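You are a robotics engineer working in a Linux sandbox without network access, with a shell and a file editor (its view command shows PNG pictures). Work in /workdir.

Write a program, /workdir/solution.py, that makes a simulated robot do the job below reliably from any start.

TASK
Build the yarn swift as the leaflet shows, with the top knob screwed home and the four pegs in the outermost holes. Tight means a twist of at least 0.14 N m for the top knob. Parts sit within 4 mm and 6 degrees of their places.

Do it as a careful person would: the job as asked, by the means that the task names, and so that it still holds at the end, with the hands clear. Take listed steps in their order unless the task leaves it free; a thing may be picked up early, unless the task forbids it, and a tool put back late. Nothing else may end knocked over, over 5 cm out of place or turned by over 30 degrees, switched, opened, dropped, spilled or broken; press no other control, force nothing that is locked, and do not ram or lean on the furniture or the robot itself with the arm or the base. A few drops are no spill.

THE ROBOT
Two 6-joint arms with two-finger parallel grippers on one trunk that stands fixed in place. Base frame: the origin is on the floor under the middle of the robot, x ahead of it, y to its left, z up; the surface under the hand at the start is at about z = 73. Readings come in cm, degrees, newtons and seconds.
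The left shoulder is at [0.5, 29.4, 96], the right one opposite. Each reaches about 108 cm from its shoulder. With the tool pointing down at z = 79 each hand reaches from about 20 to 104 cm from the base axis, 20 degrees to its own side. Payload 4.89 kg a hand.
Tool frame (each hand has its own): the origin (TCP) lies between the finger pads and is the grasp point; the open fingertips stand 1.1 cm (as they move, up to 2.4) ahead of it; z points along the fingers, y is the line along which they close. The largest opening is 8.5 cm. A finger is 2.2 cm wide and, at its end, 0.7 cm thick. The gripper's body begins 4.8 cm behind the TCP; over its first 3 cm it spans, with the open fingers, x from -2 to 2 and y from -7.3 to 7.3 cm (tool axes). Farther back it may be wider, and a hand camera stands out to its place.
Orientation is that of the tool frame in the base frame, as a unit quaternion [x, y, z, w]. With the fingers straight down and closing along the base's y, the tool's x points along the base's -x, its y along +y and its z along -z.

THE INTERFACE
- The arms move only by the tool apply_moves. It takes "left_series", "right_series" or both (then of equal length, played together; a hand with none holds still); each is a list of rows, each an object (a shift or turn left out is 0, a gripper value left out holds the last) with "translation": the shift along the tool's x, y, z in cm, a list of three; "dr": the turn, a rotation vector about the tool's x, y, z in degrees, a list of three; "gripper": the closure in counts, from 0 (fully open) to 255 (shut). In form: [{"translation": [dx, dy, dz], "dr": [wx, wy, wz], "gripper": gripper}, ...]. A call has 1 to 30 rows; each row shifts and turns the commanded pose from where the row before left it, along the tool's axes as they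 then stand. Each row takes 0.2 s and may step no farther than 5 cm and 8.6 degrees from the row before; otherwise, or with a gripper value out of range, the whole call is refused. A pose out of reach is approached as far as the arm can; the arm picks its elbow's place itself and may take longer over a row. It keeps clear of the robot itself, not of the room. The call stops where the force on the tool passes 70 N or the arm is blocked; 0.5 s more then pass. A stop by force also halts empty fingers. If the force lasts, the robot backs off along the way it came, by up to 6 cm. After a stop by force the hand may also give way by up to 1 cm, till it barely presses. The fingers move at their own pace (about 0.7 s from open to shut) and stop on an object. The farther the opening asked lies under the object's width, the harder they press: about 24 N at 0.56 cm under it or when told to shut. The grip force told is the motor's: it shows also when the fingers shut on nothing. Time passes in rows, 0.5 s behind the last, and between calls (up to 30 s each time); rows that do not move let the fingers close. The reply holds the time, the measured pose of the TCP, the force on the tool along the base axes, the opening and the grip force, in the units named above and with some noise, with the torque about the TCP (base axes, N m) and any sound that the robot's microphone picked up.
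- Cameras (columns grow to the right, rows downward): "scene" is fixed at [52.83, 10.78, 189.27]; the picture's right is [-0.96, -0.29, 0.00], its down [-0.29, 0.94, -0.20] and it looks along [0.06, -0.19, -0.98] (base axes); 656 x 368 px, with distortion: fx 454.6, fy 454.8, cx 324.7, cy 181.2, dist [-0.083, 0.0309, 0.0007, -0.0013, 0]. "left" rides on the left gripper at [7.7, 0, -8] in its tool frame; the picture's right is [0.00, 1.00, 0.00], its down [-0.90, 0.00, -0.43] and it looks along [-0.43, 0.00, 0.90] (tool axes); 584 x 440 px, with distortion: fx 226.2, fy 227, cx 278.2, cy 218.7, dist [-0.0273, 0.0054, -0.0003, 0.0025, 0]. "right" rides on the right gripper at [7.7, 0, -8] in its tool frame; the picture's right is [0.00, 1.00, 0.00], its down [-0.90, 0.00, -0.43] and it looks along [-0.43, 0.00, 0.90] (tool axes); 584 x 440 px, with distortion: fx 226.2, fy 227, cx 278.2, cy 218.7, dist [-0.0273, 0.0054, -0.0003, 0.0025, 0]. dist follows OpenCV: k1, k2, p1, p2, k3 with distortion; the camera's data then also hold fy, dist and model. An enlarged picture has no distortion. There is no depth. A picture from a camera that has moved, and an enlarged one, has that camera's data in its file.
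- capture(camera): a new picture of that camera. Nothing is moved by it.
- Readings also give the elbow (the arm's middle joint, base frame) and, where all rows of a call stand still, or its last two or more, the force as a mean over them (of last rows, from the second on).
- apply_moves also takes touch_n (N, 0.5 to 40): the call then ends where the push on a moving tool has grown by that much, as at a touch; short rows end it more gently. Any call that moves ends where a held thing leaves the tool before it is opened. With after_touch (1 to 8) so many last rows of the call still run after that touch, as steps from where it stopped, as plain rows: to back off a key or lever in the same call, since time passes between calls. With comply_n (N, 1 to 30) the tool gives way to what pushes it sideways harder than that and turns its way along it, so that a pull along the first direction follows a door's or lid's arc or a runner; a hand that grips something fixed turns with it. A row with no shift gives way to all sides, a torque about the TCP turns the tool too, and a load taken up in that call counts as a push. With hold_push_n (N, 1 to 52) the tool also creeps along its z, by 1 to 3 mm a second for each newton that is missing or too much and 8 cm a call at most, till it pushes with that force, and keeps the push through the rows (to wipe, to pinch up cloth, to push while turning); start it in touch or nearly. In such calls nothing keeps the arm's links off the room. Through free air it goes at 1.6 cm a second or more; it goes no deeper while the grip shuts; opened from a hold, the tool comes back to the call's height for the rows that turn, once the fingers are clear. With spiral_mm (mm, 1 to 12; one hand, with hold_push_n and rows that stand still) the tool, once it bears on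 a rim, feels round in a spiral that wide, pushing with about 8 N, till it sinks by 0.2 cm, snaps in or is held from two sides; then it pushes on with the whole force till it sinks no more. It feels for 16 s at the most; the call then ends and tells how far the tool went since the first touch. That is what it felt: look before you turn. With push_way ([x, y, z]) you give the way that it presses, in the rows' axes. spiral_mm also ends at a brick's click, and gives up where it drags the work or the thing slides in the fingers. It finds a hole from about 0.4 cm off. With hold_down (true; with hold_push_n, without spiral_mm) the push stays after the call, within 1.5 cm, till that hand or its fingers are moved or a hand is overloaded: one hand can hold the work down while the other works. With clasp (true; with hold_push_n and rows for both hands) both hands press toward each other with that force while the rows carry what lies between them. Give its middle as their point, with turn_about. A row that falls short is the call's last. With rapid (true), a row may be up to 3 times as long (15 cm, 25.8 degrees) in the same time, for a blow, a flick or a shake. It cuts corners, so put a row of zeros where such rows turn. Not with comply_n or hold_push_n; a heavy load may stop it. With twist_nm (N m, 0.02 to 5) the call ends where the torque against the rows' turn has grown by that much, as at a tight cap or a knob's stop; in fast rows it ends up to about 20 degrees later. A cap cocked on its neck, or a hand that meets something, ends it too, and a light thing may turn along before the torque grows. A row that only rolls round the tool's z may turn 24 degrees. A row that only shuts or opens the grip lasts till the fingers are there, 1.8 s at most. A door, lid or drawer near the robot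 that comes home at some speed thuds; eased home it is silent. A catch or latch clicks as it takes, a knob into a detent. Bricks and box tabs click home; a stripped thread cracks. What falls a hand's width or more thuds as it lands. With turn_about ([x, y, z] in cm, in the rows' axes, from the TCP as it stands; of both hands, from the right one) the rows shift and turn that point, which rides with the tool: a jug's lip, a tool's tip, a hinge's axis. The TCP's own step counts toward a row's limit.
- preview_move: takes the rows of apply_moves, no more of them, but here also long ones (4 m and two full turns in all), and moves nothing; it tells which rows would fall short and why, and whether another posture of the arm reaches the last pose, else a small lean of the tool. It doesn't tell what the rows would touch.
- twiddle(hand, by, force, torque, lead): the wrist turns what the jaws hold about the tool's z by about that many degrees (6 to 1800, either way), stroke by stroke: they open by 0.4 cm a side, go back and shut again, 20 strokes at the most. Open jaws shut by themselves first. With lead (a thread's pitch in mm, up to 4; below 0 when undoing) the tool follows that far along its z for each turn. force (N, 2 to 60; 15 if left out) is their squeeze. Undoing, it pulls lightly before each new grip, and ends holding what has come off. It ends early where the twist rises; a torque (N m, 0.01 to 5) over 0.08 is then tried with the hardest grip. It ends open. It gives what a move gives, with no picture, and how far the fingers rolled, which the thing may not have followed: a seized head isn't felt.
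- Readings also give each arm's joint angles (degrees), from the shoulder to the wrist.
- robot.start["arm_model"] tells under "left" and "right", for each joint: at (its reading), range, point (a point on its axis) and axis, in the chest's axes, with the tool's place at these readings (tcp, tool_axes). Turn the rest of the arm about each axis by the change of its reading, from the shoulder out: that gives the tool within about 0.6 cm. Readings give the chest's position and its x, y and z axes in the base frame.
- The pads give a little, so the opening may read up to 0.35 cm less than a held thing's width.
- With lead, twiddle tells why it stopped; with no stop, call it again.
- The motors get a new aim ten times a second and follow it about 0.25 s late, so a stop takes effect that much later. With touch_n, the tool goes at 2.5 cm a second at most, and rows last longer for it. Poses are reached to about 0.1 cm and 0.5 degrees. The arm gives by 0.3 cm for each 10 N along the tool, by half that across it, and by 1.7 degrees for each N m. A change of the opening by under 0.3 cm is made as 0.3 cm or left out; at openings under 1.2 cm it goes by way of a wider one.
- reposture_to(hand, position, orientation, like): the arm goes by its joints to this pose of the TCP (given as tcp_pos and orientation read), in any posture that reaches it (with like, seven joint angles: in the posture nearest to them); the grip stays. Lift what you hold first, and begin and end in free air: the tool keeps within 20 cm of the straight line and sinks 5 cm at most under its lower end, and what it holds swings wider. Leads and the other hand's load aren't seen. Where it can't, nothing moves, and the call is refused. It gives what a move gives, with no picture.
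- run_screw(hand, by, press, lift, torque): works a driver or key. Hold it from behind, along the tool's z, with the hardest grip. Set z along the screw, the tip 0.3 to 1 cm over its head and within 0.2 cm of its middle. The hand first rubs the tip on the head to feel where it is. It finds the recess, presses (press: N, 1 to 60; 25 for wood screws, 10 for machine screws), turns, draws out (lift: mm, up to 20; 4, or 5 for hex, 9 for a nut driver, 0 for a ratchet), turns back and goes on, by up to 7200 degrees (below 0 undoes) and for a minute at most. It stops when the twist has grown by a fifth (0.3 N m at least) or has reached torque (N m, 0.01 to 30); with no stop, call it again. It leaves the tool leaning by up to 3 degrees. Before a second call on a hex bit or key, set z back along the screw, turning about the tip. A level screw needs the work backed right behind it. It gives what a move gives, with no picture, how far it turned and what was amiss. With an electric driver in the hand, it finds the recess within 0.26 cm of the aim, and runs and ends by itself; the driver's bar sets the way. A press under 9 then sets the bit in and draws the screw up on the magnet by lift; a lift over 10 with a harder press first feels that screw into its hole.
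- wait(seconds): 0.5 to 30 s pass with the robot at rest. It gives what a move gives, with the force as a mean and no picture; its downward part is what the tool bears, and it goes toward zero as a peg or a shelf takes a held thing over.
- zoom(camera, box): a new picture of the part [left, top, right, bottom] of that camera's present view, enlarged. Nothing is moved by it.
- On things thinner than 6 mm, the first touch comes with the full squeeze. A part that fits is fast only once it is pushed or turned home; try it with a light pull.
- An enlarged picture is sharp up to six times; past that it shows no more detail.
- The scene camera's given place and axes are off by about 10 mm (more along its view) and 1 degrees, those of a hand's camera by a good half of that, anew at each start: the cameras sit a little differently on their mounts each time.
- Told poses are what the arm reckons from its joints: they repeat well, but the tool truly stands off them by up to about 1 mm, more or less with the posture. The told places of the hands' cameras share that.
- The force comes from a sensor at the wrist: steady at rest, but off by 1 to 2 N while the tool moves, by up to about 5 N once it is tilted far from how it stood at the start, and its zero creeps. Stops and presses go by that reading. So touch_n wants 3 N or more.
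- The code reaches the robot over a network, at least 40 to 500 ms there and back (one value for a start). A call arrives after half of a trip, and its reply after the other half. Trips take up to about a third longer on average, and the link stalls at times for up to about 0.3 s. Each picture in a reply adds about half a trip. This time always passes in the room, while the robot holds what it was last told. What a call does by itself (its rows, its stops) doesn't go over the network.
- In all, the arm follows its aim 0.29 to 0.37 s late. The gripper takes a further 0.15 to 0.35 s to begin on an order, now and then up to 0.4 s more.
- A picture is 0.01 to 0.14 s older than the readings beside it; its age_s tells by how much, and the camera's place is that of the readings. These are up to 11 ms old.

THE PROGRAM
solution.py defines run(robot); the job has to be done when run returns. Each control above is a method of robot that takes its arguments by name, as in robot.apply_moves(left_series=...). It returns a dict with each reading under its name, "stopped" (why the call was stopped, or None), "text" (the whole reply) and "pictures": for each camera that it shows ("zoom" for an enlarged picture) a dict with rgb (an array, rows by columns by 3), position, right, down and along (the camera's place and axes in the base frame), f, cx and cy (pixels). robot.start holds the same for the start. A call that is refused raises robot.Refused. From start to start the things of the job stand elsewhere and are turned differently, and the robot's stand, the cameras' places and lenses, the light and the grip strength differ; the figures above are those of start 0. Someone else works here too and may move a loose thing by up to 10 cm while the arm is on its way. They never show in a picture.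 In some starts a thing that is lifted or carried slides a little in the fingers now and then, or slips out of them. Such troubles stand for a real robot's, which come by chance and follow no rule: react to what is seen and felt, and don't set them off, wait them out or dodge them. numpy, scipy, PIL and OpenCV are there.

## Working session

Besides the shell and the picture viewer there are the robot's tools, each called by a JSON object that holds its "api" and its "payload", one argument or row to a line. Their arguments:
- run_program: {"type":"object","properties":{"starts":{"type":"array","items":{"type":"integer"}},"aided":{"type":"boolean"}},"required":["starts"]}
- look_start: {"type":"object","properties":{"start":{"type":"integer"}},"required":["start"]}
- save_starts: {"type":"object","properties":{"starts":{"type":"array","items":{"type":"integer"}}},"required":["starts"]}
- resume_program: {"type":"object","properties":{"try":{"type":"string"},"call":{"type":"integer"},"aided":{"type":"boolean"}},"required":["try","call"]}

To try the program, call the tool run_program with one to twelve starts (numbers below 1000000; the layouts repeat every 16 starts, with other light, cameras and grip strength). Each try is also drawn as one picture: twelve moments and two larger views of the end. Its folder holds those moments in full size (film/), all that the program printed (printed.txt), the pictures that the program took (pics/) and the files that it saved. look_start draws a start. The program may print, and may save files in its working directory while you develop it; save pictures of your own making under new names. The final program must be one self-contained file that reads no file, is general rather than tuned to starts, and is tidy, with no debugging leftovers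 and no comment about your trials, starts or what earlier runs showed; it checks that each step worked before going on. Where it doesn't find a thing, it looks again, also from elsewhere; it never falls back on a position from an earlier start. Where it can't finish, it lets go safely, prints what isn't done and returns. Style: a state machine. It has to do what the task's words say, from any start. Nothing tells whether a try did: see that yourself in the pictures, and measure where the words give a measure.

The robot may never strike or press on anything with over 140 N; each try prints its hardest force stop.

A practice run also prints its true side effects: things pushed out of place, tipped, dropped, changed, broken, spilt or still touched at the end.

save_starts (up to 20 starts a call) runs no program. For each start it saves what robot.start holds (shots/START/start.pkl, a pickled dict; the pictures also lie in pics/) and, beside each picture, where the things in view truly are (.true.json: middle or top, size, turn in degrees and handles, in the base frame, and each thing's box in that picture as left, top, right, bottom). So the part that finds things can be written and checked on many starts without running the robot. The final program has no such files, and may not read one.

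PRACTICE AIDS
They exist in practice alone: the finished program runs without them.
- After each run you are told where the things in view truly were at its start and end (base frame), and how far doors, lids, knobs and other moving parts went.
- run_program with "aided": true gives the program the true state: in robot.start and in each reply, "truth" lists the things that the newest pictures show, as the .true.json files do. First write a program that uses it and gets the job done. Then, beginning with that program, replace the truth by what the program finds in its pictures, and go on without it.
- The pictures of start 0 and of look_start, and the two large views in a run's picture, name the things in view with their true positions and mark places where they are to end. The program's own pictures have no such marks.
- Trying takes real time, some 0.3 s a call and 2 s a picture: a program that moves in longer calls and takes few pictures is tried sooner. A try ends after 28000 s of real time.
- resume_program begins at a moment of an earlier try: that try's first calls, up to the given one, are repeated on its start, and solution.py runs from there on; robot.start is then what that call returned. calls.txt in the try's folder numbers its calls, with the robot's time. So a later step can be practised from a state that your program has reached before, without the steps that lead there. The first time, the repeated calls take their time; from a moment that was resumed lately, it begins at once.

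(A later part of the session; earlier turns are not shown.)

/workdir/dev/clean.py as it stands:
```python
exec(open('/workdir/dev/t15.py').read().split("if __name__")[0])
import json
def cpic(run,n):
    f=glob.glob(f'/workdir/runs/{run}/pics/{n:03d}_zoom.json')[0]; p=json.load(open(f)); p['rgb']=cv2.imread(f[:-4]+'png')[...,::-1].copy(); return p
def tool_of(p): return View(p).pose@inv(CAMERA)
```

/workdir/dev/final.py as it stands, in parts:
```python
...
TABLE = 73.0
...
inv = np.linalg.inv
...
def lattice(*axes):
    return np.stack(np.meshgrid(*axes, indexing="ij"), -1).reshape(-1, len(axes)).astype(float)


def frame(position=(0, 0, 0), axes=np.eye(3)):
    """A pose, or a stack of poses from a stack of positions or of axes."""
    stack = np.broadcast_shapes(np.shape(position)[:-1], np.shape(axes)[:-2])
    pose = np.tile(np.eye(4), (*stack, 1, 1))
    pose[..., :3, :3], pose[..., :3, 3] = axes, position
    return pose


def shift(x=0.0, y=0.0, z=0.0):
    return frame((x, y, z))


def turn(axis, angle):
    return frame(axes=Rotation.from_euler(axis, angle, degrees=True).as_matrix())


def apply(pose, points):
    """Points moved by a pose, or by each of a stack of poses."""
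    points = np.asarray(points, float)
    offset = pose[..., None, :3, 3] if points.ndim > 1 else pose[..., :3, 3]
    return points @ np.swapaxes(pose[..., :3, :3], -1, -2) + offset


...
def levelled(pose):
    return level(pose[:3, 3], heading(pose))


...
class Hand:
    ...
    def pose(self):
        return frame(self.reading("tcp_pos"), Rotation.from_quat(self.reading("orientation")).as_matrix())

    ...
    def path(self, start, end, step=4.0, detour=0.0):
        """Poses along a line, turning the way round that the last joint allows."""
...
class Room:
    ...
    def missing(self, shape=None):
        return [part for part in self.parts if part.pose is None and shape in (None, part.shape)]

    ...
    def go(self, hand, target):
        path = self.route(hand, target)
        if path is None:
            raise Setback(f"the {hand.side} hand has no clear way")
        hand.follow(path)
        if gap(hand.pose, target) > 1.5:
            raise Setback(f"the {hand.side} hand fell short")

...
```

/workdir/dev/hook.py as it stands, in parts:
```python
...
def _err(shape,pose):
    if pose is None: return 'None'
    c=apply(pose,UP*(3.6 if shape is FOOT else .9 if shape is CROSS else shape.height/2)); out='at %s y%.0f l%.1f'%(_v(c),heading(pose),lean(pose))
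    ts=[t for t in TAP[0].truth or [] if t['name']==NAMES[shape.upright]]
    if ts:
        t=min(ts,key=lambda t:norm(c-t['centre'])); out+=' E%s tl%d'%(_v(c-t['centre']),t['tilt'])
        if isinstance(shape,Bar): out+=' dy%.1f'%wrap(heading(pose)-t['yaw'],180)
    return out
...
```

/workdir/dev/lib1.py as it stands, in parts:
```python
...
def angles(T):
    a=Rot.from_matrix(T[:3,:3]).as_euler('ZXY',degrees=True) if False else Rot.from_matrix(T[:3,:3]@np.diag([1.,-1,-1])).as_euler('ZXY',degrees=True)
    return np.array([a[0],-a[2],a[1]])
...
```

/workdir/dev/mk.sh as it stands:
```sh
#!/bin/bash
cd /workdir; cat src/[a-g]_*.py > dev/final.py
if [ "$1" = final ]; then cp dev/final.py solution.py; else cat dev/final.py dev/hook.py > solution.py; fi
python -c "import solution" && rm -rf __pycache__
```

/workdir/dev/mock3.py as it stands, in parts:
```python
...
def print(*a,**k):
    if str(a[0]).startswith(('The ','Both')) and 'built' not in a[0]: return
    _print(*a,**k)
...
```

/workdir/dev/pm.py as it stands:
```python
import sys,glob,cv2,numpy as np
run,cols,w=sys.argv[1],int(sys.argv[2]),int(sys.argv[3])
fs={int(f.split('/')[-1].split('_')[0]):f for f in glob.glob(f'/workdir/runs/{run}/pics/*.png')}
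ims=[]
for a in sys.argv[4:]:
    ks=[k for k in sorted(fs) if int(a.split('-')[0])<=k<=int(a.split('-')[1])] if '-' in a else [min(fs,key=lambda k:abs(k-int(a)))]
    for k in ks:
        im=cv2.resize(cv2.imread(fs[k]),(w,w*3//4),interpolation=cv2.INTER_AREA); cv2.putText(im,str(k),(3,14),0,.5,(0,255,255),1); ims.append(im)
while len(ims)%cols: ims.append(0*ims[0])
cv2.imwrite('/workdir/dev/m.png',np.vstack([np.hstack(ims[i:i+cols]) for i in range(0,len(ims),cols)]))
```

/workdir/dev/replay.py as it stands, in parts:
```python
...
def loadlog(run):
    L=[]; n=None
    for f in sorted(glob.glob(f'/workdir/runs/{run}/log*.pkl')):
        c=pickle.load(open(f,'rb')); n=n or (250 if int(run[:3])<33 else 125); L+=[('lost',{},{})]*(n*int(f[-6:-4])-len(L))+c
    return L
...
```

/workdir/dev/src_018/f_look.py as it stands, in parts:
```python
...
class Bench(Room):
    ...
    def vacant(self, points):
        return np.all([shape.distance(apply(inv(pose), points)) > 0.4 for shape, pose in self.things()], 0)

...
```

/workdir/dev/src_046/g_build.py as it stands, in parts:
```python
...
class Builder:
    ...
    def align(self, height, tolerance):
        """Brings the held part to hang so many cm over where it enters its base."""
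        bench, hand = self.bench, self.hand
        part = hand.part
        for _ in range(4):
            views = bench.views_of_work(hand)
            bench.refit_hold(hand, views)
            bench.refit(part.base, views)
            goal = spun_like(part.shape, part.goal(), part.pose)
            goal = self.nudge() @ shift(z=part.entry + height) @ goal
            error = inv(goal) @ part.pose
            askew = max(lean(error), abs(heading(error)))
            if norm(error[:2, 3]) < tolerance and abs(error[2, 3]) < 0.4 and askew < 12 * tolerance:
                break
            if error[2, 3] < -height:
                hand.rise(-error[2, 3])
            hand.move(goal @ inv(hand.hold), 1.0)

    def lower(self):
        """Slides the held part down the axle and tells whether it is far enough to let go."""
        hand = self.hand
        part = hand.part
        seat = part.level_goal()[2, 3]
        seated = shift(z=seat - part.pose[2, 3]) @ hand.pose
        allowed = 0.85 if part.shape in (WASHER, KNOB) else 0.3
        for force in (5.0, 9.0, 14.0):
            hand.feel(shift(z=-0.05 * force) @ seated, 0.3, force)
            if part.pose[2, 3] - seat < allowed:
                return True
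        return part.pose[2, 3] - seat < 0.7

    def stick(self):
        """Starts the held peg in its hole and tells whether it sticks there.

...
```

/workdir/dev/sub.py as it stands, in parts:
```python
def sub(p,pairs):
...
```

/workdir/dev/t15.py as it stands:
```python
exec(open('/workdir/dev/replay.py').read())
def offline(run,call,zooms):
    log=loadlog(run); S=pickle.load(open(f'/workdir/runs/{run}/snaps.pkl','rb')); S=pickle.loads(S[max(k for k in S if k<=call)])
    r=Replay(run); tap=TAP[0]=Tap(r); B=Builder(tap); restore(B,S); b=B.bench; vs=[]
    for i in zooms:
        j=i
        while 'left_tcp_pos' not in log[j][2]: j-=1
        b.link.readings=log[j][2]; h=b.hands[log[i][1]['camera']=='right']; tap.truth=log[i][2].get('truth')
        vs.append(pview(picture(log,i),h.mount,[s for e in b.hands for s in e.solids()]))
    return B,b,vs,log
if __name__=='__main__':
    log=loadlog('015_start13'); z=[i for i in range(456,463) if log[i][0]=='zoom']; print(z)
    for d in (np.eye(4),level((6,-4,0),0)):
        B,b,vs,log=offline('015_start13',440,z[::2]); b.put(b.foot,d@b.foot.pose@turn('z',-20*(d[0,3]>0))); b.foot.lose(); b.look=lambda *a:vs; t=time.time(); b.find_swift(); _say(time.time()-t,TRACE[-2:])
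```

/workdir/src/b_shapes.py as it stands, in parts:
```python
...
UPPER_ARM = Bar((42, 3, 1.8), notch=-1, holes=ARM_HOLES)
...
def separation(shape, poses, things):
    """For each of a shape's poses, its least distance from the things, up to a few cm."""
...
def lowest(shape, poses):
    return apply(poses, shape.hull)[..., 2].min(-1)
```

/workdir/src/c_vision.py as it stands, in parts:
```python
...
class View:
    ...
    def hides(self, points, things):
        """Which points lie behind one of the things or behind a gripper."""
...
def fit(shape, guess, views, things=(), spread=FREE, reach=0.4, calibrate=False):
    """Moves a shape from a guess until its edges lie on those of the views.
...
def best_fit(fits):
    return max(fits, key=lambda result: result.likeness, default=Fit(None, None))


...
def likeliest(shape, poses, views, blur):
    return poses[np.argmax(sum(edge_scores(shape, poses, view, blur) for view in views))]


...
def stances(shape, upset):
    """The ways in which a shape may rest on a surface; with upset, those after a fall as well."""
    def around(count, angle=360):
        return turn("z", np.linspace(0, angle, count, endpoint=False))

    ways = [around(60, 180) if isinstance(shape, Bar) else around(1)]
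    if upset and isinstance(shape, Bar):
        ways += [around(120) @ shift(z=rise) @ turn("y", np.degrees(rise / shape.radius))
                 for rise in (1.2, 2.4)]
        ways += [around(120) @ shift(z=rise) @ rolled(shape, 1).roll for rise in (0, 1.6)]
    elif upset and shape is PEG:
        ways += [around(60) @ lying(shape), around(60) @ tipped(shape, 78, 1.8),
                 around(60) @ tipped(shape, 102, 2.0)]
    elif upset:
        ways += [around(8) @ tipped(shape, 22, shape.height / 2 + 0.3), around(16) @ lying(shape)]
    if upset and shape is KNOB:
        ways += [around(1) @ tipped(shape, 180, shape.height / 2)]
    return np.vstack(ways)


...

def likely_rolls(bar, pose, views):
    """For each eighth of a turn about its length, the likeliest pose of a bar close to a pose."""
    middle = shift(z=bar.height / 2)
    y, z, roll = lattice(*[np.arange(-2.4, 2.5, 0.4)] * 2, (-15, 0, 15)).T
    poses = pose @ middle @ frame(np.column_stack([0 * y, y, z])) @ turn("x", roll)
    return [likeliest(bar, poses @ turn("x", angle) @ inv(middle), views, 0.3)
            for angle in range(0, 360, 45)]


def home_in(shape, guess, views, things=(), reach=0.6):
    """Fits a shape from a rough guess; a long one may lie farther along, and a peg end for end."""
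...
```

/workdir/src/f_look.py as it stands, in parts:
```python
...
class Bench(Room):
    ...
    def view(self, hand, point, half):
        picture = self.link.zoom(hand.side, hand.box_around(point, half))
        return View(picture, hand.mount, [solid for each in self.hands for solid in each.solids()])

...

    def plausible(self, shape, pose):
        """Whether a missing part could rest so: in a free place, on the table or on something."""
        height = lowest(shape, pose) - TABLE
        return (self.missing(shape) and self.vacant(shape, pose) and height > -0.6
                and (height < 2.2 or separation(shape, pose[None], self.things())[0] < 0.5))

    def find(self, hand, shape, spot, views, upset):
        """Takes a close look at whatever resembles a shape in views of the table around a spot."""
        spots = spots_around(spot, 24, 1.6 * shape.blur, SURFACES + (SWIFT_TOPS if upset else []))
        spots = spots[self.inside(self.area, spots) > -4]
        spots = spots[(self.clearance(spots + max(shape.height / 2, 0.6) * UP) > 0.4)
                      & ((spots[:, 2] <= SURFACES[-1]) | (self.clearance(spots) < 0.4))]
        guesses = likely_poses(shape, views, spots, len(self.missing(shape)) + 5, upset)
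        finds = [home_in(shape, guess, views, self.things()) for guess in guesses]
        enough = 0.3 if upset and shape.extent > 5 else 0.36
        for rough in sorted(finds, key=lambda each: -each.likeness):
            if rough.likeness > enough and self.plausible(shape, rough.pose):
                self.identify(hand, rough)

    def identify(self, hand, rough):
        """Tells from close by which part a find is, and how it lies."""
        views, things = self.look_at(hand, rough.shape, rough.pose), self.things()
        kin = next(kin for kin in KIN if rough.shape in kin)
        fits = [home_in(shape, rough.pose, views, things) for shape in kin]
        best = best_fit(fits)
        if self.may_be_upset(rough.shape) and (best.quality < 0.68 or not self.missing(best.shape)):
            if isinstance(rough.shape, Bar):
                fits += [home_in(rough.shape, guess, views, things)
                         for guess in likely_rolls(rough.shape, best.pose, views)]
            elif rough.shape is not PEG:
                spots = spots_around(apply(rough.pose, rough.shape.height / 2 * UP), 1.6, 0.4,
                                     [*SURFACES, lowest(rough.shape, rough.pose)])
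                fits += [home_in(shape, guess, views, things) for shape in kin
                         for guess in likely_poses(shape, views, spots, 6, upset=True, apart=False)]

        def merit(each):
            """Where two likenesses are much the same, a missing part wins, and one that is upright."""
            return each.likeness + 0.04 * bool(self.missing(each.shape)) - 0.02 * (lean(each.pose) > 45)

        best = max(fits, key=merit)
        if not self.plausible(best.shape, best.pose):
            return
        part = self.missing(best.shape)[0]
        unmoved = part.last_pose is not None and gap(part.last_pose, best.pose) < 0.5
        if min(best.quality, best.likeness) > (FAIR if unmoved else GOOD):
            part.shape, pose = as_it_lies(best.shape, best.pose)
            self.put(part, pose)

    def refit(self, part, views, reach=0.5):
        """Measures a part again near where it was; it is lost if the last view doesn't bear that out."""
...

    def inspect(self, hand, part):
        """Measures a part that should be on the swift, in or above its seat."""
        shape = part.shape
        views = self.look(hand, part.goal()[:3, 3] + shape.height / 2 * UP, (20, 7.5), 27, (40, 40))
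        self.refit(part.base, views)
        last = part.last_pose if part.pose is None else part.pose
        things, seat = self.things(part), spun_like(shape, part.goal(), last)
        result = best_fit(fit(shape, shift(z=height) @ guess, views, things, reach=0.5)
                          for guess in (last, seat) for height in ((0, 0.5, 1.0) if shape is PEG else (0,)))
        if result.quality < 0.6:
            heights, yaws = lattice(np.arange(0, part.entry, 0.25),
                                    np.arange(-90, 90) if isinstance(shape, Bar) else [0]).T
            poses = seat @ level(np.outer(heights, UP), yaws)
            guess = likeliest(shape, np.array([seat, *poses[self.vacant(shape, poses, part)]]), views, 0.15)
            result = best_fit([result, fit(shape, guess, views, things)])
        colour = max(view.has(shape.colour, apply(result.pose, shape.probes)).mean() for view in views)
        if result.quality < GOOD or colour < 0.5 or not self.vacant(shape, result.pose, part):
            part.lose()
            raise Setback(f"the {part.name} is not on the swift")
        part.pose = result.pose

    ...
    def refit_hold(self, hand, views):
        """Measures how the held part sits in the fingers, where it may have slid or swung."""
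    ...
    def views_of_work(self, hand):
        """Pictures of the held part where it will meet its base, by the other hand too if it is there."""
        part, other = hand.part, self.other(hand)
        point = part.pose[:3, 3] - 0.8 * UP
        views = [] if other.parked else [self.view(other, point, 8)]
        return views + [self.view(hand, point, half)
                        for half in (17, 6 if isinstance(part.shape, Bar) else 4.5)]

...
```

```bash
cd /workdir && cat runs/046_start191/printed.txt | head -40; python dev/pm.py 046_start191 4 400 365-395
```

```text
The foot stands ready.
The cross foot is on.
The spacer is on.
The washer is on.
The lower arm is on.
Setback in check: the upper arm is not on the swift.
While searching: the right camera can't get a view.
Setback in pick: no hand can take the upper arm.
Setback in pick: no hand can take the upper arm.
Setback in pick: the upper arm is not where it was.
Setback in pick: the upper arm is not where it was.
Setback in pick: no hand can take the upper arm.
Setback in pick: no hand can take the upper arm.
Setback in pick: no hand can take the upper arm.
Setback in pick: no hand can take the upper arm.
Setback in pick: no hand can take the upper arm.
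Setback in pick: no hand can take the upper arm.
Setback in pick: no hand can take the upper arm.
Setback in pick: no hand can take the upper arm.
Setback in pick: no hand can take the upper arm.
Setback in pick: the upper arm is not where it was.
Setback in pick: the upper arm is not where it was.
Not done: upper arm, knob, peg in the lower arm, peg in the lower arm, peg in the upper arm, peg in the upper arm.
```

View /workdir/dev/m.png

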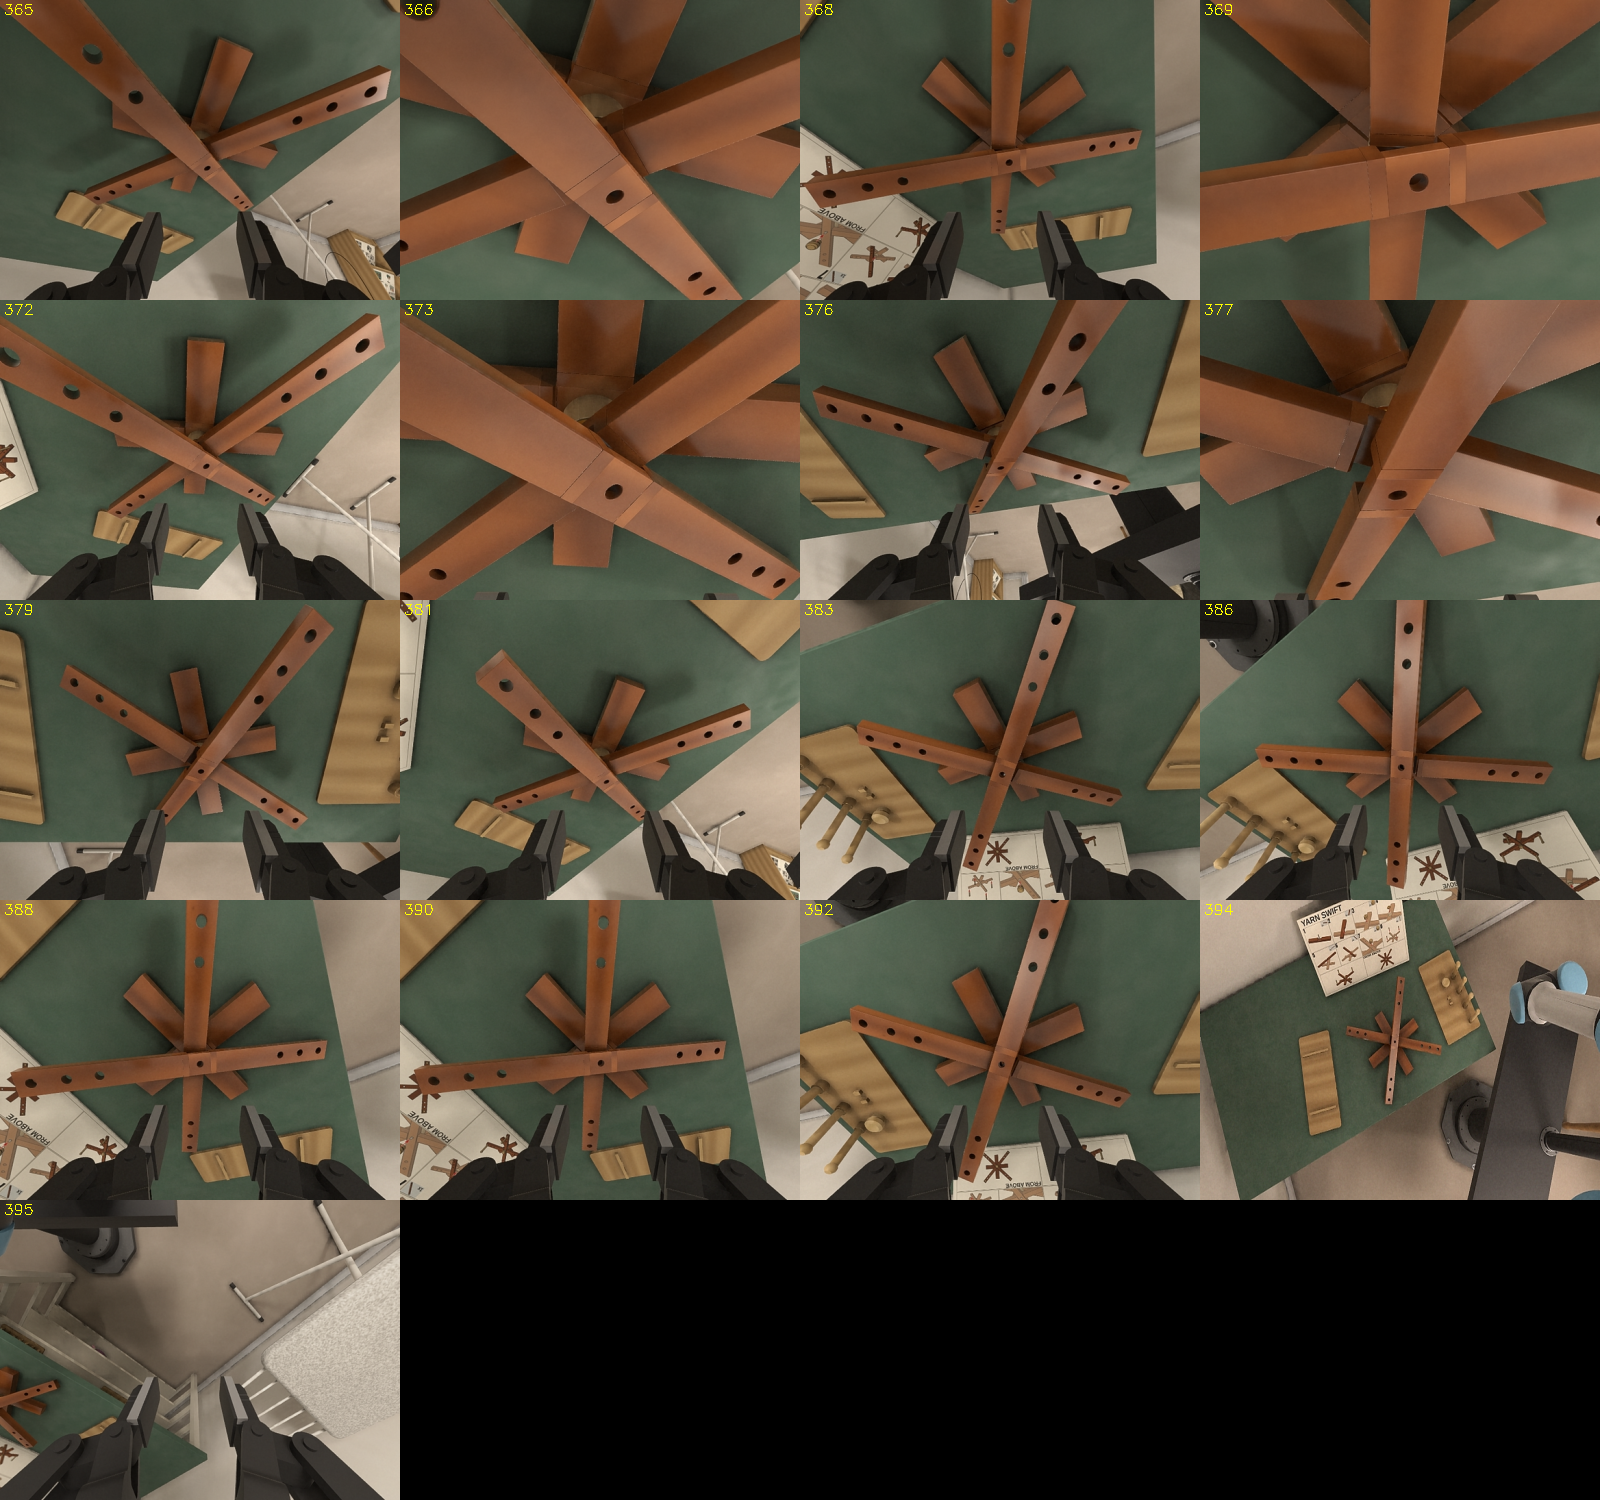

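```bash
cd /workdir && python - <<'EOF'
import sys; sys.path.insert(0,'dev')
from sub import sub
sub('src/f_look.py',[('''    def inspect(self, hand, part):
''','''    def refit_base(self, part, views):
        """Measures what a held part goes on. Along the lower arm, the foot shows best where the axle is."""
        self.refit(part.base, views)
        if part.shape is UPPER_ARM:
            lower = part.base.pose
            axle = self.refit(self.foot, views).pose[:3, 3]
            part.base.pose = lower @ shift(x=apply(inv(levelled(lower)), axle)[0])

    def inspect(self, hand, part):
''')])
sub('src/g_build.py',[('''            bench.refit_hold(hand, views)
            bench.refit(part.base, views)
            goal =''','''            bench.refit_hold(hand, views)
            bench.refit_base(part, views)
            goal ='''),
('''        """Slides the held part down the axle and tells whether it is far enough to let go."""
''','''        """Slides the held part down the axle and tells whether it is far enough to let go.

        A bar that misses the axle may swing in the fingers unfelt, so that is looked at too.
        """
'''),
('''            if part.pose[2, 3] - seat < allowed:
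                return True
        return part.pose[2, 3] - seat < 0.7
''','''            if part.pose[2, 3] - seat < allowed:
                break
        if isinstance(part.shape, Bar):
            self.bench.refit_hold(hand, self.bench.views_of_work(hand))
        return part.pose[2, 3] - seat < max(allowed, 0.7)
''')])
EOF
dev/mk.sh; cat dev/mkres.py; grep -n "zoom" runs/046_start191/calls.txt | awk -F: '$1>305 && $1<345' | tr '\n' ' '; grep -n "CHECK\|is on" runs/047_start191/trace.txt
```

```text
import sys,pickle,zlib,base64,subprocess
run=sys.argv[1]; S=pickle.load(open(f'/workdir/runs/{run}/snaps.pkl','rb')); call=max(k for k in S if k<=int(sys.argv[2])); tr=open(f'/workdir/runs/{run}/trace.txt').read().split('\n'); n=max(int(l.split()[0]) for l in tr if l[:4].strip().isdigit()); print('call',call+len(open(f'/workdir/runs/{run}/calls.txt').readlines())-n)
subprocess.run('/workdir/dev/mk.sh')
open('/workdir/solution.py','a').write('\nimport zlib,base64\nRESUME=zlib.decompress(base64.b64decode(%r))\n'%base64.b64encode(zlib.compress(S[call]))+'\n'.join(sys.argv[3:])+'\n')
306:306 574.3 s zoom 307:307 574.8 s zoom 308:308 574.9 s zoom 310:310 577.2 s zoom 311:311 577.3 s zoom 313:313 579.2 s zoom 314:314 579.4 s zoom 316:316 581.3 s zoom 317:317 581.4 s zoom 325:325 595.9 s zoom 326:326 596.0 s zoom 328:328 599.2 s zoom 329:329 599.4 s zoom 332:332 611.4 s zoom 333:333 611.6 s zoom 335:335 614.8 s zoom 336:336 615.0 s zoom 338:338 620.0 s zoom 340:340 623.7 s zoom 342:342 628.7 s zoom 344:344 652.0 s zoom 33: 142   303 PLACE cross foot -> CHECK
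36: 148   309 > The cross foot is on.
37: 148   309 CHECK cross foot -> CHOOSE
52: 184   375 PLACE spacer -> CHECK
55: 190   381 > The spacer is on.
56: 190   381 CHECK spacer -> CHOOSE
73: 231   447 PLACE washer -> CHECK
76: 237   453 > The washer is on.
77: 237   453 CHECK washer -> CHOOSE
92: 270   516 PLACE lower arm -> CHECK
95: 276   523 > The lower arm is on.
96: 276   523 CHECK lower arm -> CHOOSE
115: 319   585 PLACE upper arm -> CHECK
118: 325   592 > The upper arm is on.
119: 325   592 CHECK upper arm -> CHOOSE
```

```bash
cd /workdir && python dev/mkres.py 047_start191 276 UNTIL=5 PAT=5 'PREP="b.parts[5].pose=b.parts[5].goal(); b.parts[5].lose()"'
```

```text
call 276
```

{"api": "resume_program", "payload": {
  "try": "046_start191",
  "call": 329,
  "aided": true
}}

```text
start 191: the program ran to its end; ended at 774 s after 58 calls; force stops 0; side effects: none; picture: runs/048_start191/film.png
truly, at the start (base frame, cm): swift foot middle [63.3, -7.8, 76.8], turned 146.0 degrees; cross foot middle [51.2, -28.1, 74.9], turned -49.0 degrees; spacer middle [33.8, -23.3, 74.9], turned 54.0 degrees; brass washer middle [44.0, -31.4, 74.9], turned -134.0 degrees; swift arm middle [100.7, 16.1, 73.9], turned -57.0 degrees; swift arm middle [92.8, 17.9, 75.5], turned -57.0 degrees; yarn peg middle [32.6, -28.0, 79.7], turned -134.0 degrees; yarn peg middle [36.9, -32.2, 79.7], turned -134.0 degrees; yarn peg middle [41.2, -36.4, 79.7], turned -134.0 degrees; yarn peg middle [45.5, -40.6, 79.7], turned -134.0 degrees; top knob middle [48.1, -36.6, 75.2], turned 117.0 degrees; parts board middle [45.0, -33.1, 74.3], turned -134.0 degrees
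truly, at the end (base frame, cm): swift foot middle [63.3, -7.8, 76.8], turned 146.0 degrees; cross foot middle [63.3, -7.8, 74.1], turned 56.0 degrees; spacer middle [63.3, -7.8, 76.3], turned 50.0 degrees; brass washer middle [63.4, -7.8, 77.6], turned -132.0 degrees; swift arm middle [63.3, -7.8, 78.7], turned 11.0 degrees; swift arm middle [62.7, -7.3, 80.3], turned -78.0 degrees; yarn peg middle [32.6, -28.0, 79.7], turned -134.0 degrees; yarn peg middle [36.9, -32.2, 79.7], turned -134.0 degrees; yarn peg middle [41.2, -36.4, 79.7], turned -134.0 degrees; yarn peg middle [45.5, -40.6, 79.7], turned -134.0 degrees; top knob middle [48.1, -36.6, 75.2], turned 117.0 degrees; parts board middle [45.0, -33.1, 74.3], turned -134.0 degrees
Setback in pick: no hand can take the upper arm.
Setback in pick: no hand can take the upper arm.
Setback in pick: no hand can take the upper arm.
Setback in pick: no hand can take the upper arm.
Setback in pick: no hand can take the upper arm.
Not done: upper arm, knob, peg in the lower arm, peg in the lower arm, peg in the upper arm, peg in the upper arm.
t 774 calls 59 cpu 74
```

```bash
cd /workdir; cut -c1-160 runs/048_start191/trace.txt | head -40; sed -n 135,256p src/b_shapes.py
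```

```text
   8   614   refit lower  q0.60 at [63.37 -7.79 78.71] y-169 l0.5 E[0.07 0.01 0.01] tl0 dy0.1
   8   614  ! inspect: the upper arm is not on the swift
  29   684   ident swift arm q0.43 at [62.46 -21.80 76.14] y97 l16.8 E[-0.84 -14.00 -2.56] tl0 dy86.4; left 1
  33   695   ident swift arm q0.40 at [64.75 -6.60 75.33] y10 l14.7 E[1.45 1.20 -3.37] tl0 dy-0.8; left 1
  37   716   ident swift arm q0.41 at [63.87 -8.26 76.32] y-168 l85.1 E[0.57 -0.46 -2.38] tl0 dy1.2; left 0
  37   716 SEARCH upper arm -> CHOOSE
  41   724   refit upper  q0.76 at [63.77 -8.14 77.19] y-169 l14.2 E[0.47 -0.34 -1.51] tl0 dy0.1
  41   724  ! pick: no hand can take the upper arm
  41   724 > Setback in pick: no hand can take the upper arm.
  41   724 RECOVER upper arm -> CHOOSE
  45   735   refit upper  q0.87 at [63.66 -7.84 76.75] y-169 l21.0 E[0.36 -0.04 -1.95] tl0 dy0.2
  45   735  ! pick: no hand can take the upper arm
  45   735 > Setback in pick: no hand can take the upper arm.
  45   735 RECOVER upper arm -> CHOOSE
  49   745   refit upper  q0.79 at [63.34 -7.82 77.23] y-169 l31.9 E[0.04 -0.02 -1.47] tl0 dy0.1
  49   745  ! pick: no hand can take the upper arm
  49   745 > Setback in pick: no hand can take the upper arm.
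  49   745 RECOVER upper arm -> CHOOSE
  53   755   refit upper  q0.77 at [63.38 -7.93 77.69] y-169 l35.5 E[0.08 -0.13 -1.01] tl0 dy0.1
  53   755  ! pick: no hand can take the upper arm
  53   755 > Setback in pick: no hand can take the upper arm.
  53   755 RECOVER upper arm -> CHOOSE
  57   766   refit upper  q0.56 at [64.44 -7.66 78.52] y-169 l30.7 E[1.14 0.14 -0.18] tl0 dy0.2
  57   766  ! pick: no hand can take the upper arm
  57   766 > Setback in pick: no hand can take the upper arm.
  58   774 > Not done: upper arm, knob, peg in the lower arm, peg in the lower arm, peg in the upper arm, peg in the upper arm.
  58   774 FINISH upper arm -> DONE
  58   774 > t 774 calls 59 cpu 74
    colour, step, blur, depth = "red", 0.3, 0.5, 1.1

    def __init__(self, size, notch, holes=(), post=None):
        self.notch, self.holes, self.post = notch, holes, post
        self.length, self.width, self.height = size
        self.radius, self.waist, self.slim = self.length / 2, self.height - 0.5, self.width
        self.hull = lattice(np.linspace(-self.radius, self.radius, int(self.length / 1.5)),
                            (-self.width / 2, self.width / 2), (0, self.height))
        if post:
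            self.hull = np.vstack([self.hull, post.hull[::4]])
        self.probes = lattice(np.linspace(-0.85, 0.85, 12) * self.radius, [0], [self.height / 2])

    def edge_rows(self, step):
        end, side, top = self.radius, self.width / 2, self.height
        wall = [(side + NOTCH_PLAY + NOTCH_BEVEL, top), (side + NOTCH_PLAY, top - NOTCH_BEVEL),
                (side + NOTCH_PLAY, top / 2)]
        outline = [(-end, 0), (end, 0), (end, top), *wall, *[(-x, z) for x, z in wall[::-1]],
                   (-end, top)]
        if self.notch < 0:
            outline = [(x, top - z) for x, z in outline[::-1]]
        rows = []
        for (x, z), (x2, z2), before, after, kind in corners(outline):
            before, after = (np.array([n[0], 0, n[1]]) for n in (before, after))
            rows += line((x, -side, z), (x, side, z), before, after, kind, step * 0.6)
            for y in (-side, side):
                rows += line((x, y, z), (x2, y, z2), after, np.array([0, y / side, 0]), CONVEX, step)
        for x, radius in self.holes:
            upper = top / 2 if x == 0 and self.notch > 0 else top
            lower = top / 2 if x == 0 and self.notch < 0 else 0
            rows += ring(np.array([x, 0, upper]), radius, (0, 1), (0, 1), CONVEX, step / 3)
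            rows += ring(np.array([x, 0, lower]), radius, (0, -1), (0, -1), CONVEX, step / 3)
        return rows + (self.post.edge_rows(step / 2) if self.post else [])

    def telling(self, points):
        return np.abs(points[:, 0]) < 2.6

    def distance(self, points):
        half = np.array([self.length, self.width, self.height]) / 2
        notch = box_distance(points, (1 + self.notch) * half * UP,
                             (half[1] + NOTCH_BEVEL, 2 * half[1], half[2]))
        distance = np.maximum(box_distance(points, half * UP, half), -notch)
        return np.minimum(distance, self.post.distance(points)) if self.post else distance


class Rolled(Bar):
    """A bar that has been rolled about its length by quarter turns, reckoned as it then lies."""

    def __init__(self, upright, quarters):
        sides = (upright.height, upright.width) if quarters % 2 else (upright.width, upright.height)
        super().__init__((upright.length, *sides), upright.notch)
        self.upright, self.quarters = upright, quarters
        self.roll = shift(z=self.height / 2) @ turn("x", 90 * quarters) @ shift(z=-upright.height / 2)

    def edge_rows(self, step):
        return [(apply(self.roll, point), *(np.array(vectors) @ self.roll[:3, :3].T), kind)
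                for point, *vectors, kind in self.upright.edge_rows(step)]

    def distance(self, points):
        return self.upright.distance(apply(inv(self.roll), points))


@lru_cache
def rolled(bar, quarters):
    return Rolled(bar, quarters) if quarters else bar


def as_it_lies(shape, pose):
    """The form and pose of a thing; a bar is reckoned from the side that is uppermost."""
    forms = [rolled(shape, quarters) for quarters in range(4 if isinstance(shape, Bar) else 1)]
    return min(((form, pose @ inv(form.roll)) for form in forms), key=lambda each: lean(each[1]))


class Boxes(Shape):
    """Boxes, each (x from, x to, y from, y to, z from, z to), and their mirror images in y."""

    def __init__(self, boxes, spacing=2.5, berth=0.0):
        self.berth = berth
        spans = np.array(boxes, float).reshape(-1, 3, 2)
        self.centres, self.halves = spans.mean(2), np.ptp(spans, axis=2) / 2
        points = np.vstack([lattice(*[np.linspace(low, high, int((high - low) / spacing) + 2)
                                      for low, high in box]) for box in spans])
        self.hull = np.unique(np.vstack([points, points * [1, -1, 1]]), axis=0)

    def distance(self, points):
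        folded = points.copy()
        folded[..., 1] = np.abs(folded[..., 1])
        return np.min([box_distance(folded, *box) for box in zip(self.centres, self.halves)], 0)


class Leaflet(Shape):
    """A sheet that leans back toward y on its stand; the origin is the middle of its lower edge."""

    step, berth = 0.8, 3.0
    radius, height, run, stand = 21.0, 26.5, 13.5, 19.5

    def __init__(self):
        self.rise = np.array([0, self.run, self.height])
        self.face = unit(np.array([0, -self.height, self.run]))
        self.hull = self.sheet(np.linspace(-1, 1, 22), np.linspace(0, 1, 12))
        self.margin = self.sheet(np.linspace(-0.95, 0.95, 9), [0.04])
        self.print = self.sheet(np.linspace(-0.9, 0.9, 10), (0.15, 0.3, 0.45, 0.6))
        self.surround = np.vstack([lattice(np.linspace(-20, 20, 7), [-1.5], [0]),
                                   lattice((-23, 23), (1, 4), [0])])

    def sheet(self, across, up):
        return np.array([(x * self.radius, 0, 0) + t * self.rise for x, t in product(across, up)])

    def edge_rows(self, step):
        outline = self.sheet((-1, 1), (0, 1))[[0, 1, 3, 2]]
        return [row for start, end in zip(outline, np.roll(outline, 1, 0))
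                for row in line(start, end, self.face, self.face, CONVEX, step)]

    def distance(self, points):
        half = np.array([self.radius, self.stand / 2, self.height / 2])
        return np.maximum(box_distance(points, half * [0, 1, 1], half), points @ self.face)


NOTCH_PLAY, NOTCH_BEVEL = 0.04, 0.155
AXLE_TOP, PEG_CIRCLE, TENON = 7.4, 19.5, 1.6
AXLE = Lathe("steel", [(0, 1.0), (0.4, 1.0), (0.4, 6.4), (0.3, 6.5), (0.3, 7.3), (0.22, AXLE_TOP),
                       (0, AXLE_TOP)], soft=(1, 3, 4))
ARM_HOLES = [(0, 0.45)] + [(s * x, 0.54) for s in (-1, 1) for x in (12.5, 16.0, PEG_CIRCLE)]
```

```bash
cd /workdir && python - <<'EOF'
import sys; sys.path.insert(0,'dev')
from sub import sub
sub('src/f_look.py',[('''    def plausible(self, shape, pose):
        """Whether a missing part could rest so: in a free place, on the table or on something."""
        height = lowest(shape, pose) - TABLE
        return (self.missing(shape) and self.vacant(shape, pose) and height > -0.6
                and (height < 2.2 or separation(shape, pose[None], self.things())[0] < 0.5))
''','''    def plausible(self, find, views):
        """Whether a missing part could rest so: in a free place, on the table or on something.

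        A bar that would lie mostly hidden is only a likeness of what hides it.
        """
        shape, pose, things = find.shape, find.pose, self.things()
        height = lowest(shape, pose) - TABLE
        hidden = np.mean([view.hides(apply(pose, shape.probes), things) for view in views])
        return (self.missing(shape) and self.vacant(shape, pose) and height > -0.6
                and (height < 2.2 or separation(shape, pose[None], things)[0] < 0.5)
                and (hidden < 0.7 or not isinstance(shape, Bar)))
'''),
("self.plausible(shape, rough.pose)","self.plausible(rough, views)"),
("self.plausible(best.shape, best.pose)","self.plausible(best, views)"),
('''            result = best_fit([result, fit(shape, guess, views, things)])
        colour =''','''            result = best_fit([result, fit(shape, guess, views, things)])
        if result.quality < 0.6 and isinstance(shape, Bar):
            rolls = likely_rolls(shape, shift(z=1.6) @ seat, views, (-45, 0, 45))
            result = best_fit([result] + [home_in(shape, guess, views, things) for guess in rolls])
        colour ='''),
("likely_rolls(rough.shape, best.pose, views)","likely_rolls(rough.shape, best.pose, views, range(0, 360, 45))")])
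sub('src/c_vision.py',[('''def likely_rolls(bar, pose, views):
    """For each eighth of a turn about its length, the likeliest pose of a bar close to a pose."""''','''def likely_rolls(bar, pose, views, angles):
    """The likeliest poses of a bar close to a pose, rolled by about each of the angles."""'''),
('''    return [likeliest(bar, poses @ turn("x", angle) @ inv(middle), views, 0.3)
            for angle in range(0, 360, 45)]''','''    return [likeliest(bar, poses @ turn("x", angle) @ inv(middle), views, 0.3) for angle in angles]''')])
EOF
grep -n "plausible\|likely_rolls" src/*.py dev/mock.py dev/hook.py; python dev/mkres.py 047_start191 276 UNTIL=5 PAT=5 'PREP="b.parts[5].pose=b.parts[5].goal(); b.parts[5].lose()"'
```

```text
src/c_vision.py:311:def likely_rolls(bar, pose, views, angles):
src/f_look.py:185:    def plausible(self, find, views):
src/f_look.py:207:            if rough.likeness > enough and self.plausible(rough, views):
src/f_look.py:219:                         for guess in likely_rolls(rough.shape, best.pose, views, range(0, 360, 45))]
src/f_look.py:231:        if not self.plausible(best, views):
src/f_look.py:285:            rolls = likely_rolls(shape, shift(z=1.6) @ seat, views, (-45, 0, 45))
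call 276
```

{"api": "resume_program", "payload": {
  "try": "046_start191",
  "call": 329,
  "aided": true
}}

```text
start 191: the program ran to its end; ended at 1628 s after 277 calls; force stops 0; side effects: none; picture: runs/049_start191/film.png
truly, at the start (base frame, cm): swift foot middle [63.3, -7.8, 76.8], turned 146.0 degrees; cross foot middle [51.2, -28.1, 74.9], turned -49.0 degrees; spacer middle [33.8, -23.3, 74.9], turned 54.0 degrees; brass washer middle [44.0, -31.4, 74.9], turned -134.0 degrees; swift arm middle [100.7, 16.1, 73.9], turned -57.0 degrees; swift arm middle [92.8, 17.9, 75.5], turned -57.0 degrees; yarn peg middle [32.6, -28.0, 79.7], turned -134.0 degrees; yarn peg middle [36.9, -32.2, 79.7], turned -134.0 degrees; yarn peg middle [41.2, -36.4, 79.7], turned -134.0 degrees; yarn peg middle [45.5, -40.6, 79.7], turned -134.0 degrees; top knob middle [48.1, -36.6, 75.2], turned 117.0 degrees; parts board middle [45.0, -33.1, 74.3], turned -134.0 degrees
truly, at the end (base frame, cm): swift foot middle [63.3, -7.8, 76.8], turned 146.0 degrees; cross foot middle [63.3, -7.8, 74.1], turned 56.0 degrees; spacer middle [63.3, -7.8, 76.3], turned 50.0 degrees; swift arm middle [63.3, -7.8, 78.7], turned 11.0 degrees; swift arm middle [63.4, -7.8, 78.7], turned -78.0 degrees; yarn peg middle [32.6, -28.0, 79.7], turned -134.0 degrees; yarn peg middle [36.9, -32.2, 79.7], turned -134.0 degrees; top knob middle [48.1, -36.6, 75.2], turned 117.0 degrees; parts board middle [45.0, -33.1, 74.3], turned -134.0 degrees; leaflet middle [89.5, -33.6, 86.3], turned -140.0 degrees
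While searching: the right camera can't get a view.
Setback in search: the upper arm was not found.
While searching: the right camera can't get a view.
Setback in search: the upper arm was not found.
t 1628 calls 278 cpu 470
```

```bash
cd /workdir && cut -c1-160 runs/049_start191/trace.txt | head -50
```

```text
   8   614   refit lower  q0.63 at [63.36 -7.78 78.70] y-169 l0.6 E[0.06 0.02 -0.00] tl0 dy0.1
   8   614  ! inspect: the upper arm is not on the swift
  36   741   ident swift arm q0.37 at [65.22 -8.39 75.34] y-77 l91.1 E[1.92 -0.59 -3.36] tl0 dy-88.5; left 1
  49   793 > While searching: the right camera can't get a view.
  72   897   ident swift arm q0.31 at [56.57 -10.14 81.44] y11 l94.9 E[-6.13 -2.84 1.14] tl157 dy89.5; left 1
 105  1034  ! search: the upper arm was not found
 105  1034 > Setback in search: the upper arm was not found.
 105  1034 RECOVER upper arm -> CHOOSE
 112  1057   refit lower  q0.65 at [63.36 -7.77 78.69] y-169 l0.5 E[0.06 0.03 -0.01] tl0 dy0.1
 112  1057  ! inspect: the upper arm is not on the swift
 141  1188   ident swift arm q0.33 at [61.81 -7.31 80.97] y-77 l91.2 E[-0.89 -0.01 0.67] tl157 dy0.5; left 1
 145  1198   ident swift arm q0.32 at [62.13 -8.19 76.88] y103 l87.3 E[-1.17 -0.39 -1.82] tl0 dy-88.5; left 1
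 158  1249 > While searching: the right camera can't get a view.
 181  1350   ident swift arm q0.36 at [70.24 -2.63 75.82] y56 l76.5 E[6.94 5.17 -2.88] tl0 dy44.9; left 1
 212  1487   ident swift arm q0.37 at [71.77 -8.42 75.39] y-169 l93.4 E[8.47 -0.62 -3.31] tl0 dy0.0; left 1
 218  1504  ! search: the upper arm was not found
 218  1504 > Setback in search: the upper arm was not found.
 218  1504 RECOVER upper arm -> CHOOSE
 225  1527   refit lower  q0.60 at [63.38 -7.80 78.72] y-169 l0.3 E[0.08 -0.00 0.02] tl0 dy0.1
 225  1527  ! inspect: the upper arm is not on the swift
 235  1559   ident swift arm q0.50 at [59.38 7.93 75.62] y108 l13.4 E[-3.32 15.23 -4.68] tl157 dy5.5; left 0
 235  1559 SEARCH upper arm -> CHOOSE
 240  1576   refit upper  q0.67 at [62.72 -7.27 80.30] y102 l24.5 E[0.02 0.03 -0.00] tl157 dy0.0
 244  1591    apply r z83.92 F[-0.9, 0.1, 0.2] w4.52 
 246  1592   refit upper  q0.68 at [62.73 -7.29 80.32] y102 l24.1 E[0.03 0.01 0.02] tl157 dy0.1
 250  1598    apply r z80.67 F[-0.2, -0.2, 1.0] w4.52 
 255  1605   took upper  right ang [-72.78 7.35 16.70] w2.99
 258  1608   hold upper  q0.78 at [62.79 -7.33 84.35] y102 l23.6 E[-0.01 -0.03 0.05] tl156 dy0.1 in [4.59 -0.01 1.77]
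 258  1608 PICK upper arm -> PLACE
 261  1610   hold upper  q0.74 at [63.35 -7.79 84.47] y101 l0.7 E[0.05 0.01 0.07] tl180 dy-0.1 in [4.64 -0.01 1.79]
 261  1610   refit lower  q0.83 at [63.34 -7.82 78.70] y-169 l0.3 E[0.04 -0.02 0.00] tl0 dy0.4
 261  1610   refit foot q0.80 at [63.43 -7.88 76.92] y146 l0.0 E[0.13 -0.08 0.12] tl0 dy-0.3
 263  1610   hold upper  q0.74 at [63.36 -7.80 84.48] y101 l0.7 E[0.06 -0.00 0.08] tl180 dy-0.0 in [4.65 -0.01 1.79]
 263  1610   refit lower  q0.82 at [63.37 -7.84 78.77] y-169 l0.1 E[0.07 -0.04 0.07] tl0 dy0.4
 263  1610   refit foot q0.80 at [63.43 -7.89 76.92] y146 l0.0 E[0.13 -0.09 0.12] tl0 dy-0.3
 266  1614   hold upper  q0.75 at [63.42 -7.80 82.24] y101 l0.2 E[0.02 -0.00 0.04] tl180 dy-0.6 in [4.57 -0.02 1.78]
 266  1614   refit lower  q0.82 at [63.36 -7.82 78.76] y-169 l0.2 E[0.06 -0.02 0.06] tl0 dy0.4
 266  1614   refit foot q0.83 at [63.39 -7.82 76.85] y146 l0.0 E[0.09 -0.02 0.05] tl0 dy-0.3
 267  1618    apply r z80.38 F[-1.2, 1.1, 2.2] w2.99 
 269  1618   hold upper  q0.75 at [63.38 -7.77 78.75] y101 l0.1 E[-0.02 0.03 0.05] tl180 dy-0.6 in [4.54 -0.01 1.76]
 271  1622 PLACE upper arm -> CHECK
 277  1628   refit lower  q0.79 at [63.35 -7.80 78.72] y-169 l0.6 E[-0.05 -0.00 0.02] tl180 dy89.4
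 277  1628   offset upper  [-0.02 -0.05 0.03] l0.7 y0.1 at [63.40 -7.80 78.75] y102 l0.6 E[-0.00 -0.00 0.05] tl180 dy-0.5
 277  1628 > The upper arm is on.
 277  1628 CHECK upper arm -> CHOOSE
 277  1628 > t 1628 calls 278 cpu 470
```

```bash
cd /workdir && cat > dev/t51.py <<'EOF'
exec(open('/workdir/dev/clean.py').read())
run='049_start191'; log=loadlog(run)
for call in (8,112,225):
    z=[i for i in range(call-6,call+1) if log[i][0]=='zoom'][-4:]
    B,b,vs,_=offline(run,call,z); up=b.parts[5]; b.refit(up.base,vs); things=b.things(up); seat=up.goal(); sh=UPPER_ARM
    rs=[fit(sh,seat,vs,things,reach=.5)]+[home_in(sh,g,vs,things) for g in likely_rolls(sh,shift(z=1.6)@seat,vs,(-45,0,45))]
    for r in rs: print(call,'%.2f %.2f'%(r.quality,r.likeness),_err(sh,r.pose),b.vacant(sh,r.pose,up))
EOF
python dev/t51.py
```

```text
8 0.15 0.19 at [63.35 -7.80 78.54] y-79 l0.7 E[0.05 0.00 -0.16] tl0 dy-89.6 True
8 0.18 0.22 at [62.56 -7.68 78.25] y-79 l53.1 E[-0.74 0.12 -0.45] tl0 dy-89.9 True
8 0.16 0.17 at [61.83 -8.14 82.17] y-78 l17.8 E[-0.87 -0.84 1.87] tl157 dy-0.4 True
8 0.18 0.20 at [60.63 3.45 78.18] y-78 l51.4 E[-2.07 10.75 -2.12] tl157 dy-0.5 True
112 0.15 0.17 at [63.30 -7.69 78.61] y-79 l3.4 E[0.00 0.11 -0.09] tl0 dy-89.5 True
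112 0.17 0.19 at [64.25 -7.04 81.22] y-78 l66.9 E[1.55 0.26 0.92] tl157 dy0.1 True
112 0.17 0.18 at [62.91 -7.60 81.73] y-79 l7.5 E[0.21 -0.30 1.43] tl157 dy-1.1 True
112 0.20 0.22 at [64.23 -7.25 77.56] y-79 l67.3 E[0.93 0.55 -1.14] tl0 dy89.6 True
225 0.15 0.20 at [63.22 -7.86 78.98] y-79 l1.5 E[-0.08 -0.06 0.28] tl0 dy-89.7 True
225 0.16 0.15 at [64.68 -7.76 81.25] y-77 l60.4 E[1.98 -0.46 0.95] tl157 dy0.9 True
225 0.13 0.14 at [65.63 -7.26 78.01] y-79 l12.9 E[2.33 0.54 -0.69] tl0 dy89.9 True
225 0.11 0.14 at [65.47 -6.95 77.78] y-79 l57.8 E[2.17 0.85 -0.92] tl0 dy-89.9 True
```

```bash
cd /workdir && python - <<'EOF'
import sys; sys.path.insert(0,'dev')
from sub import sub
sub('src/f_look.py',[('''            rolls = likely_rolls(shape, shift(z=1.6) @ seat, views, (-45, 0, 45))
            result = best_fit([result] + [home_in(shape, guess, views, things) for guess in rolls])
''','''            result = best_fit([result, home_in(shape, likeliest(shape, perches(seat), views, 0.4), views, things)])
'''.replace("result = best_fit([result, home_in(shape, likeliest(shape, perches(seat), views, 0.4), views, things)])","guess = likeliest(shape, perches(seat), views, 0.4)\n            result = best_fit([result, home_in(shape, guess, views, things)])")),
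("likely_rolls(rough.shape, best.pose, views, range(0, 360, 45))","likely_rolls(rough.shape, best.pose, views)")])
sub('src/c_vision.py',[('''def likely_rolls(bar, pose, views, angles):
    """The likeliest poses of a bar close to a pose, rolled by about each of the angles."""''','''def perches(seat):
    """Poses in which a bar that has missed its seat may lie on the tip of the axle."""
    y, z, *angles = lattice(np.arange(-1, 1.1, 0.5), np.arange(0.8, 2.9, 0.5),
                            np.arange(-4, 5, 2), np.arange(-20, 21, 2), (-20, 0, 20)).T
    axes = Rotation.from_euler("ZYX", np.transpose(angles), degrees=True).as_matrix()
    return seat @ frame(np.column_stack([0 * y, y, z]), axes)


def likely_rolls(bar, pose, views):
    """For each eighth of a turn about its length, the likeliest pose of a bar close to a pose."""'''),
('''    return [likeliest(bar, poses @ turn("x", angle) @ inv(middle), views, 0.3) for angle in angles]''','''    return [likeliest(bar, poses @ turn("x", angle) @ inv(middle), views, 0.3)
            for angle in range(0, 360, 45)]'''),
("for rise in (1.2, 2.4)]","for rise in (1.2, 2.4, 4.4, 6.4)]")])
EOF
dev/mk.sh; sed -i 's/\[home_in(sh,g,vs,things) for g in likely_rolls.*$/[home_in(sh,likeliest(sh,perches(seat),vs,.4),vs,things)]/' dev/t51.py; time python dev/t51.py
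```

```text
8 0.15 0.19 at [63.35 -7.80 78.54] y-79 l0.7 E[0.05 0.00 -0.16] tl0 dy-89.6 True
8 0.63 0.69 at [62.77 -7.35 80.36] y-78 l24.3 E[0.07 -0.05 0.06] tl157 dy0.2 True
112 0.15 0.17 at [63.30 -7.69 78.61] y-79 l3.4 E[0.00 0.11 -0.09] tl0 dy-89.5 True
112 0.81 0.79 at [62.75 -7.33 80.36] y-78 l23.8 E[0.05 -0.03 0.06] tl157 dy0.3 True
225 0.15 0.20 at [63.22 -7.86 78.98] y-79 l1.5 E[-0.08 -0.06 0.28] tl0 dy-89.7 True
225 0.46 0.50 at [63.17 -7.35 79.83] y-81 l27.6 E[0.47 -0.05 -0.47] tl157 dy-2.8 True
real	0m12.999s
user	0m19.702s
sys	0m0.400s
```

```bash
cd /workdir && awk 'length>110{print FILENAME": "FNR}' src/*.py; (timeout 570 python dev/mock.py 8 > dev/o0.txt 2>&1 & timeout 570 python dev/mock.py 13 > dev/o1.txt 2>&1; wait); tail -n 4 dev/o0.txt dev/o1.txt | cut -c1-200; dev/mk.sh final; rm -rf dev/src_050; cp -r src dev/src_050
```

```text
==> dev/o0.txt <==
  File "/workdir/src/f_look.py", line 266, in refit_base
    axle = self.refit(self.foot, views).pose[:3, 3]
           ^^^^^^^^^^^^^^^^^^^^^^^^^^^^^^^^^
AttributeError: 'NoneType' object has no attribute 'pose'

==> dev/o1.txt <==
  File "/workdir/src/f_look.py", line 266, in refit_base
    axle = self.refit(self.foot, views).pose[:3, 3]
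           ^^^^^^^^^^^^^^^^^^^^^^^^^^^^^^^^^
AttributeError: 'NoneType' object has no attribute 'pose'
```

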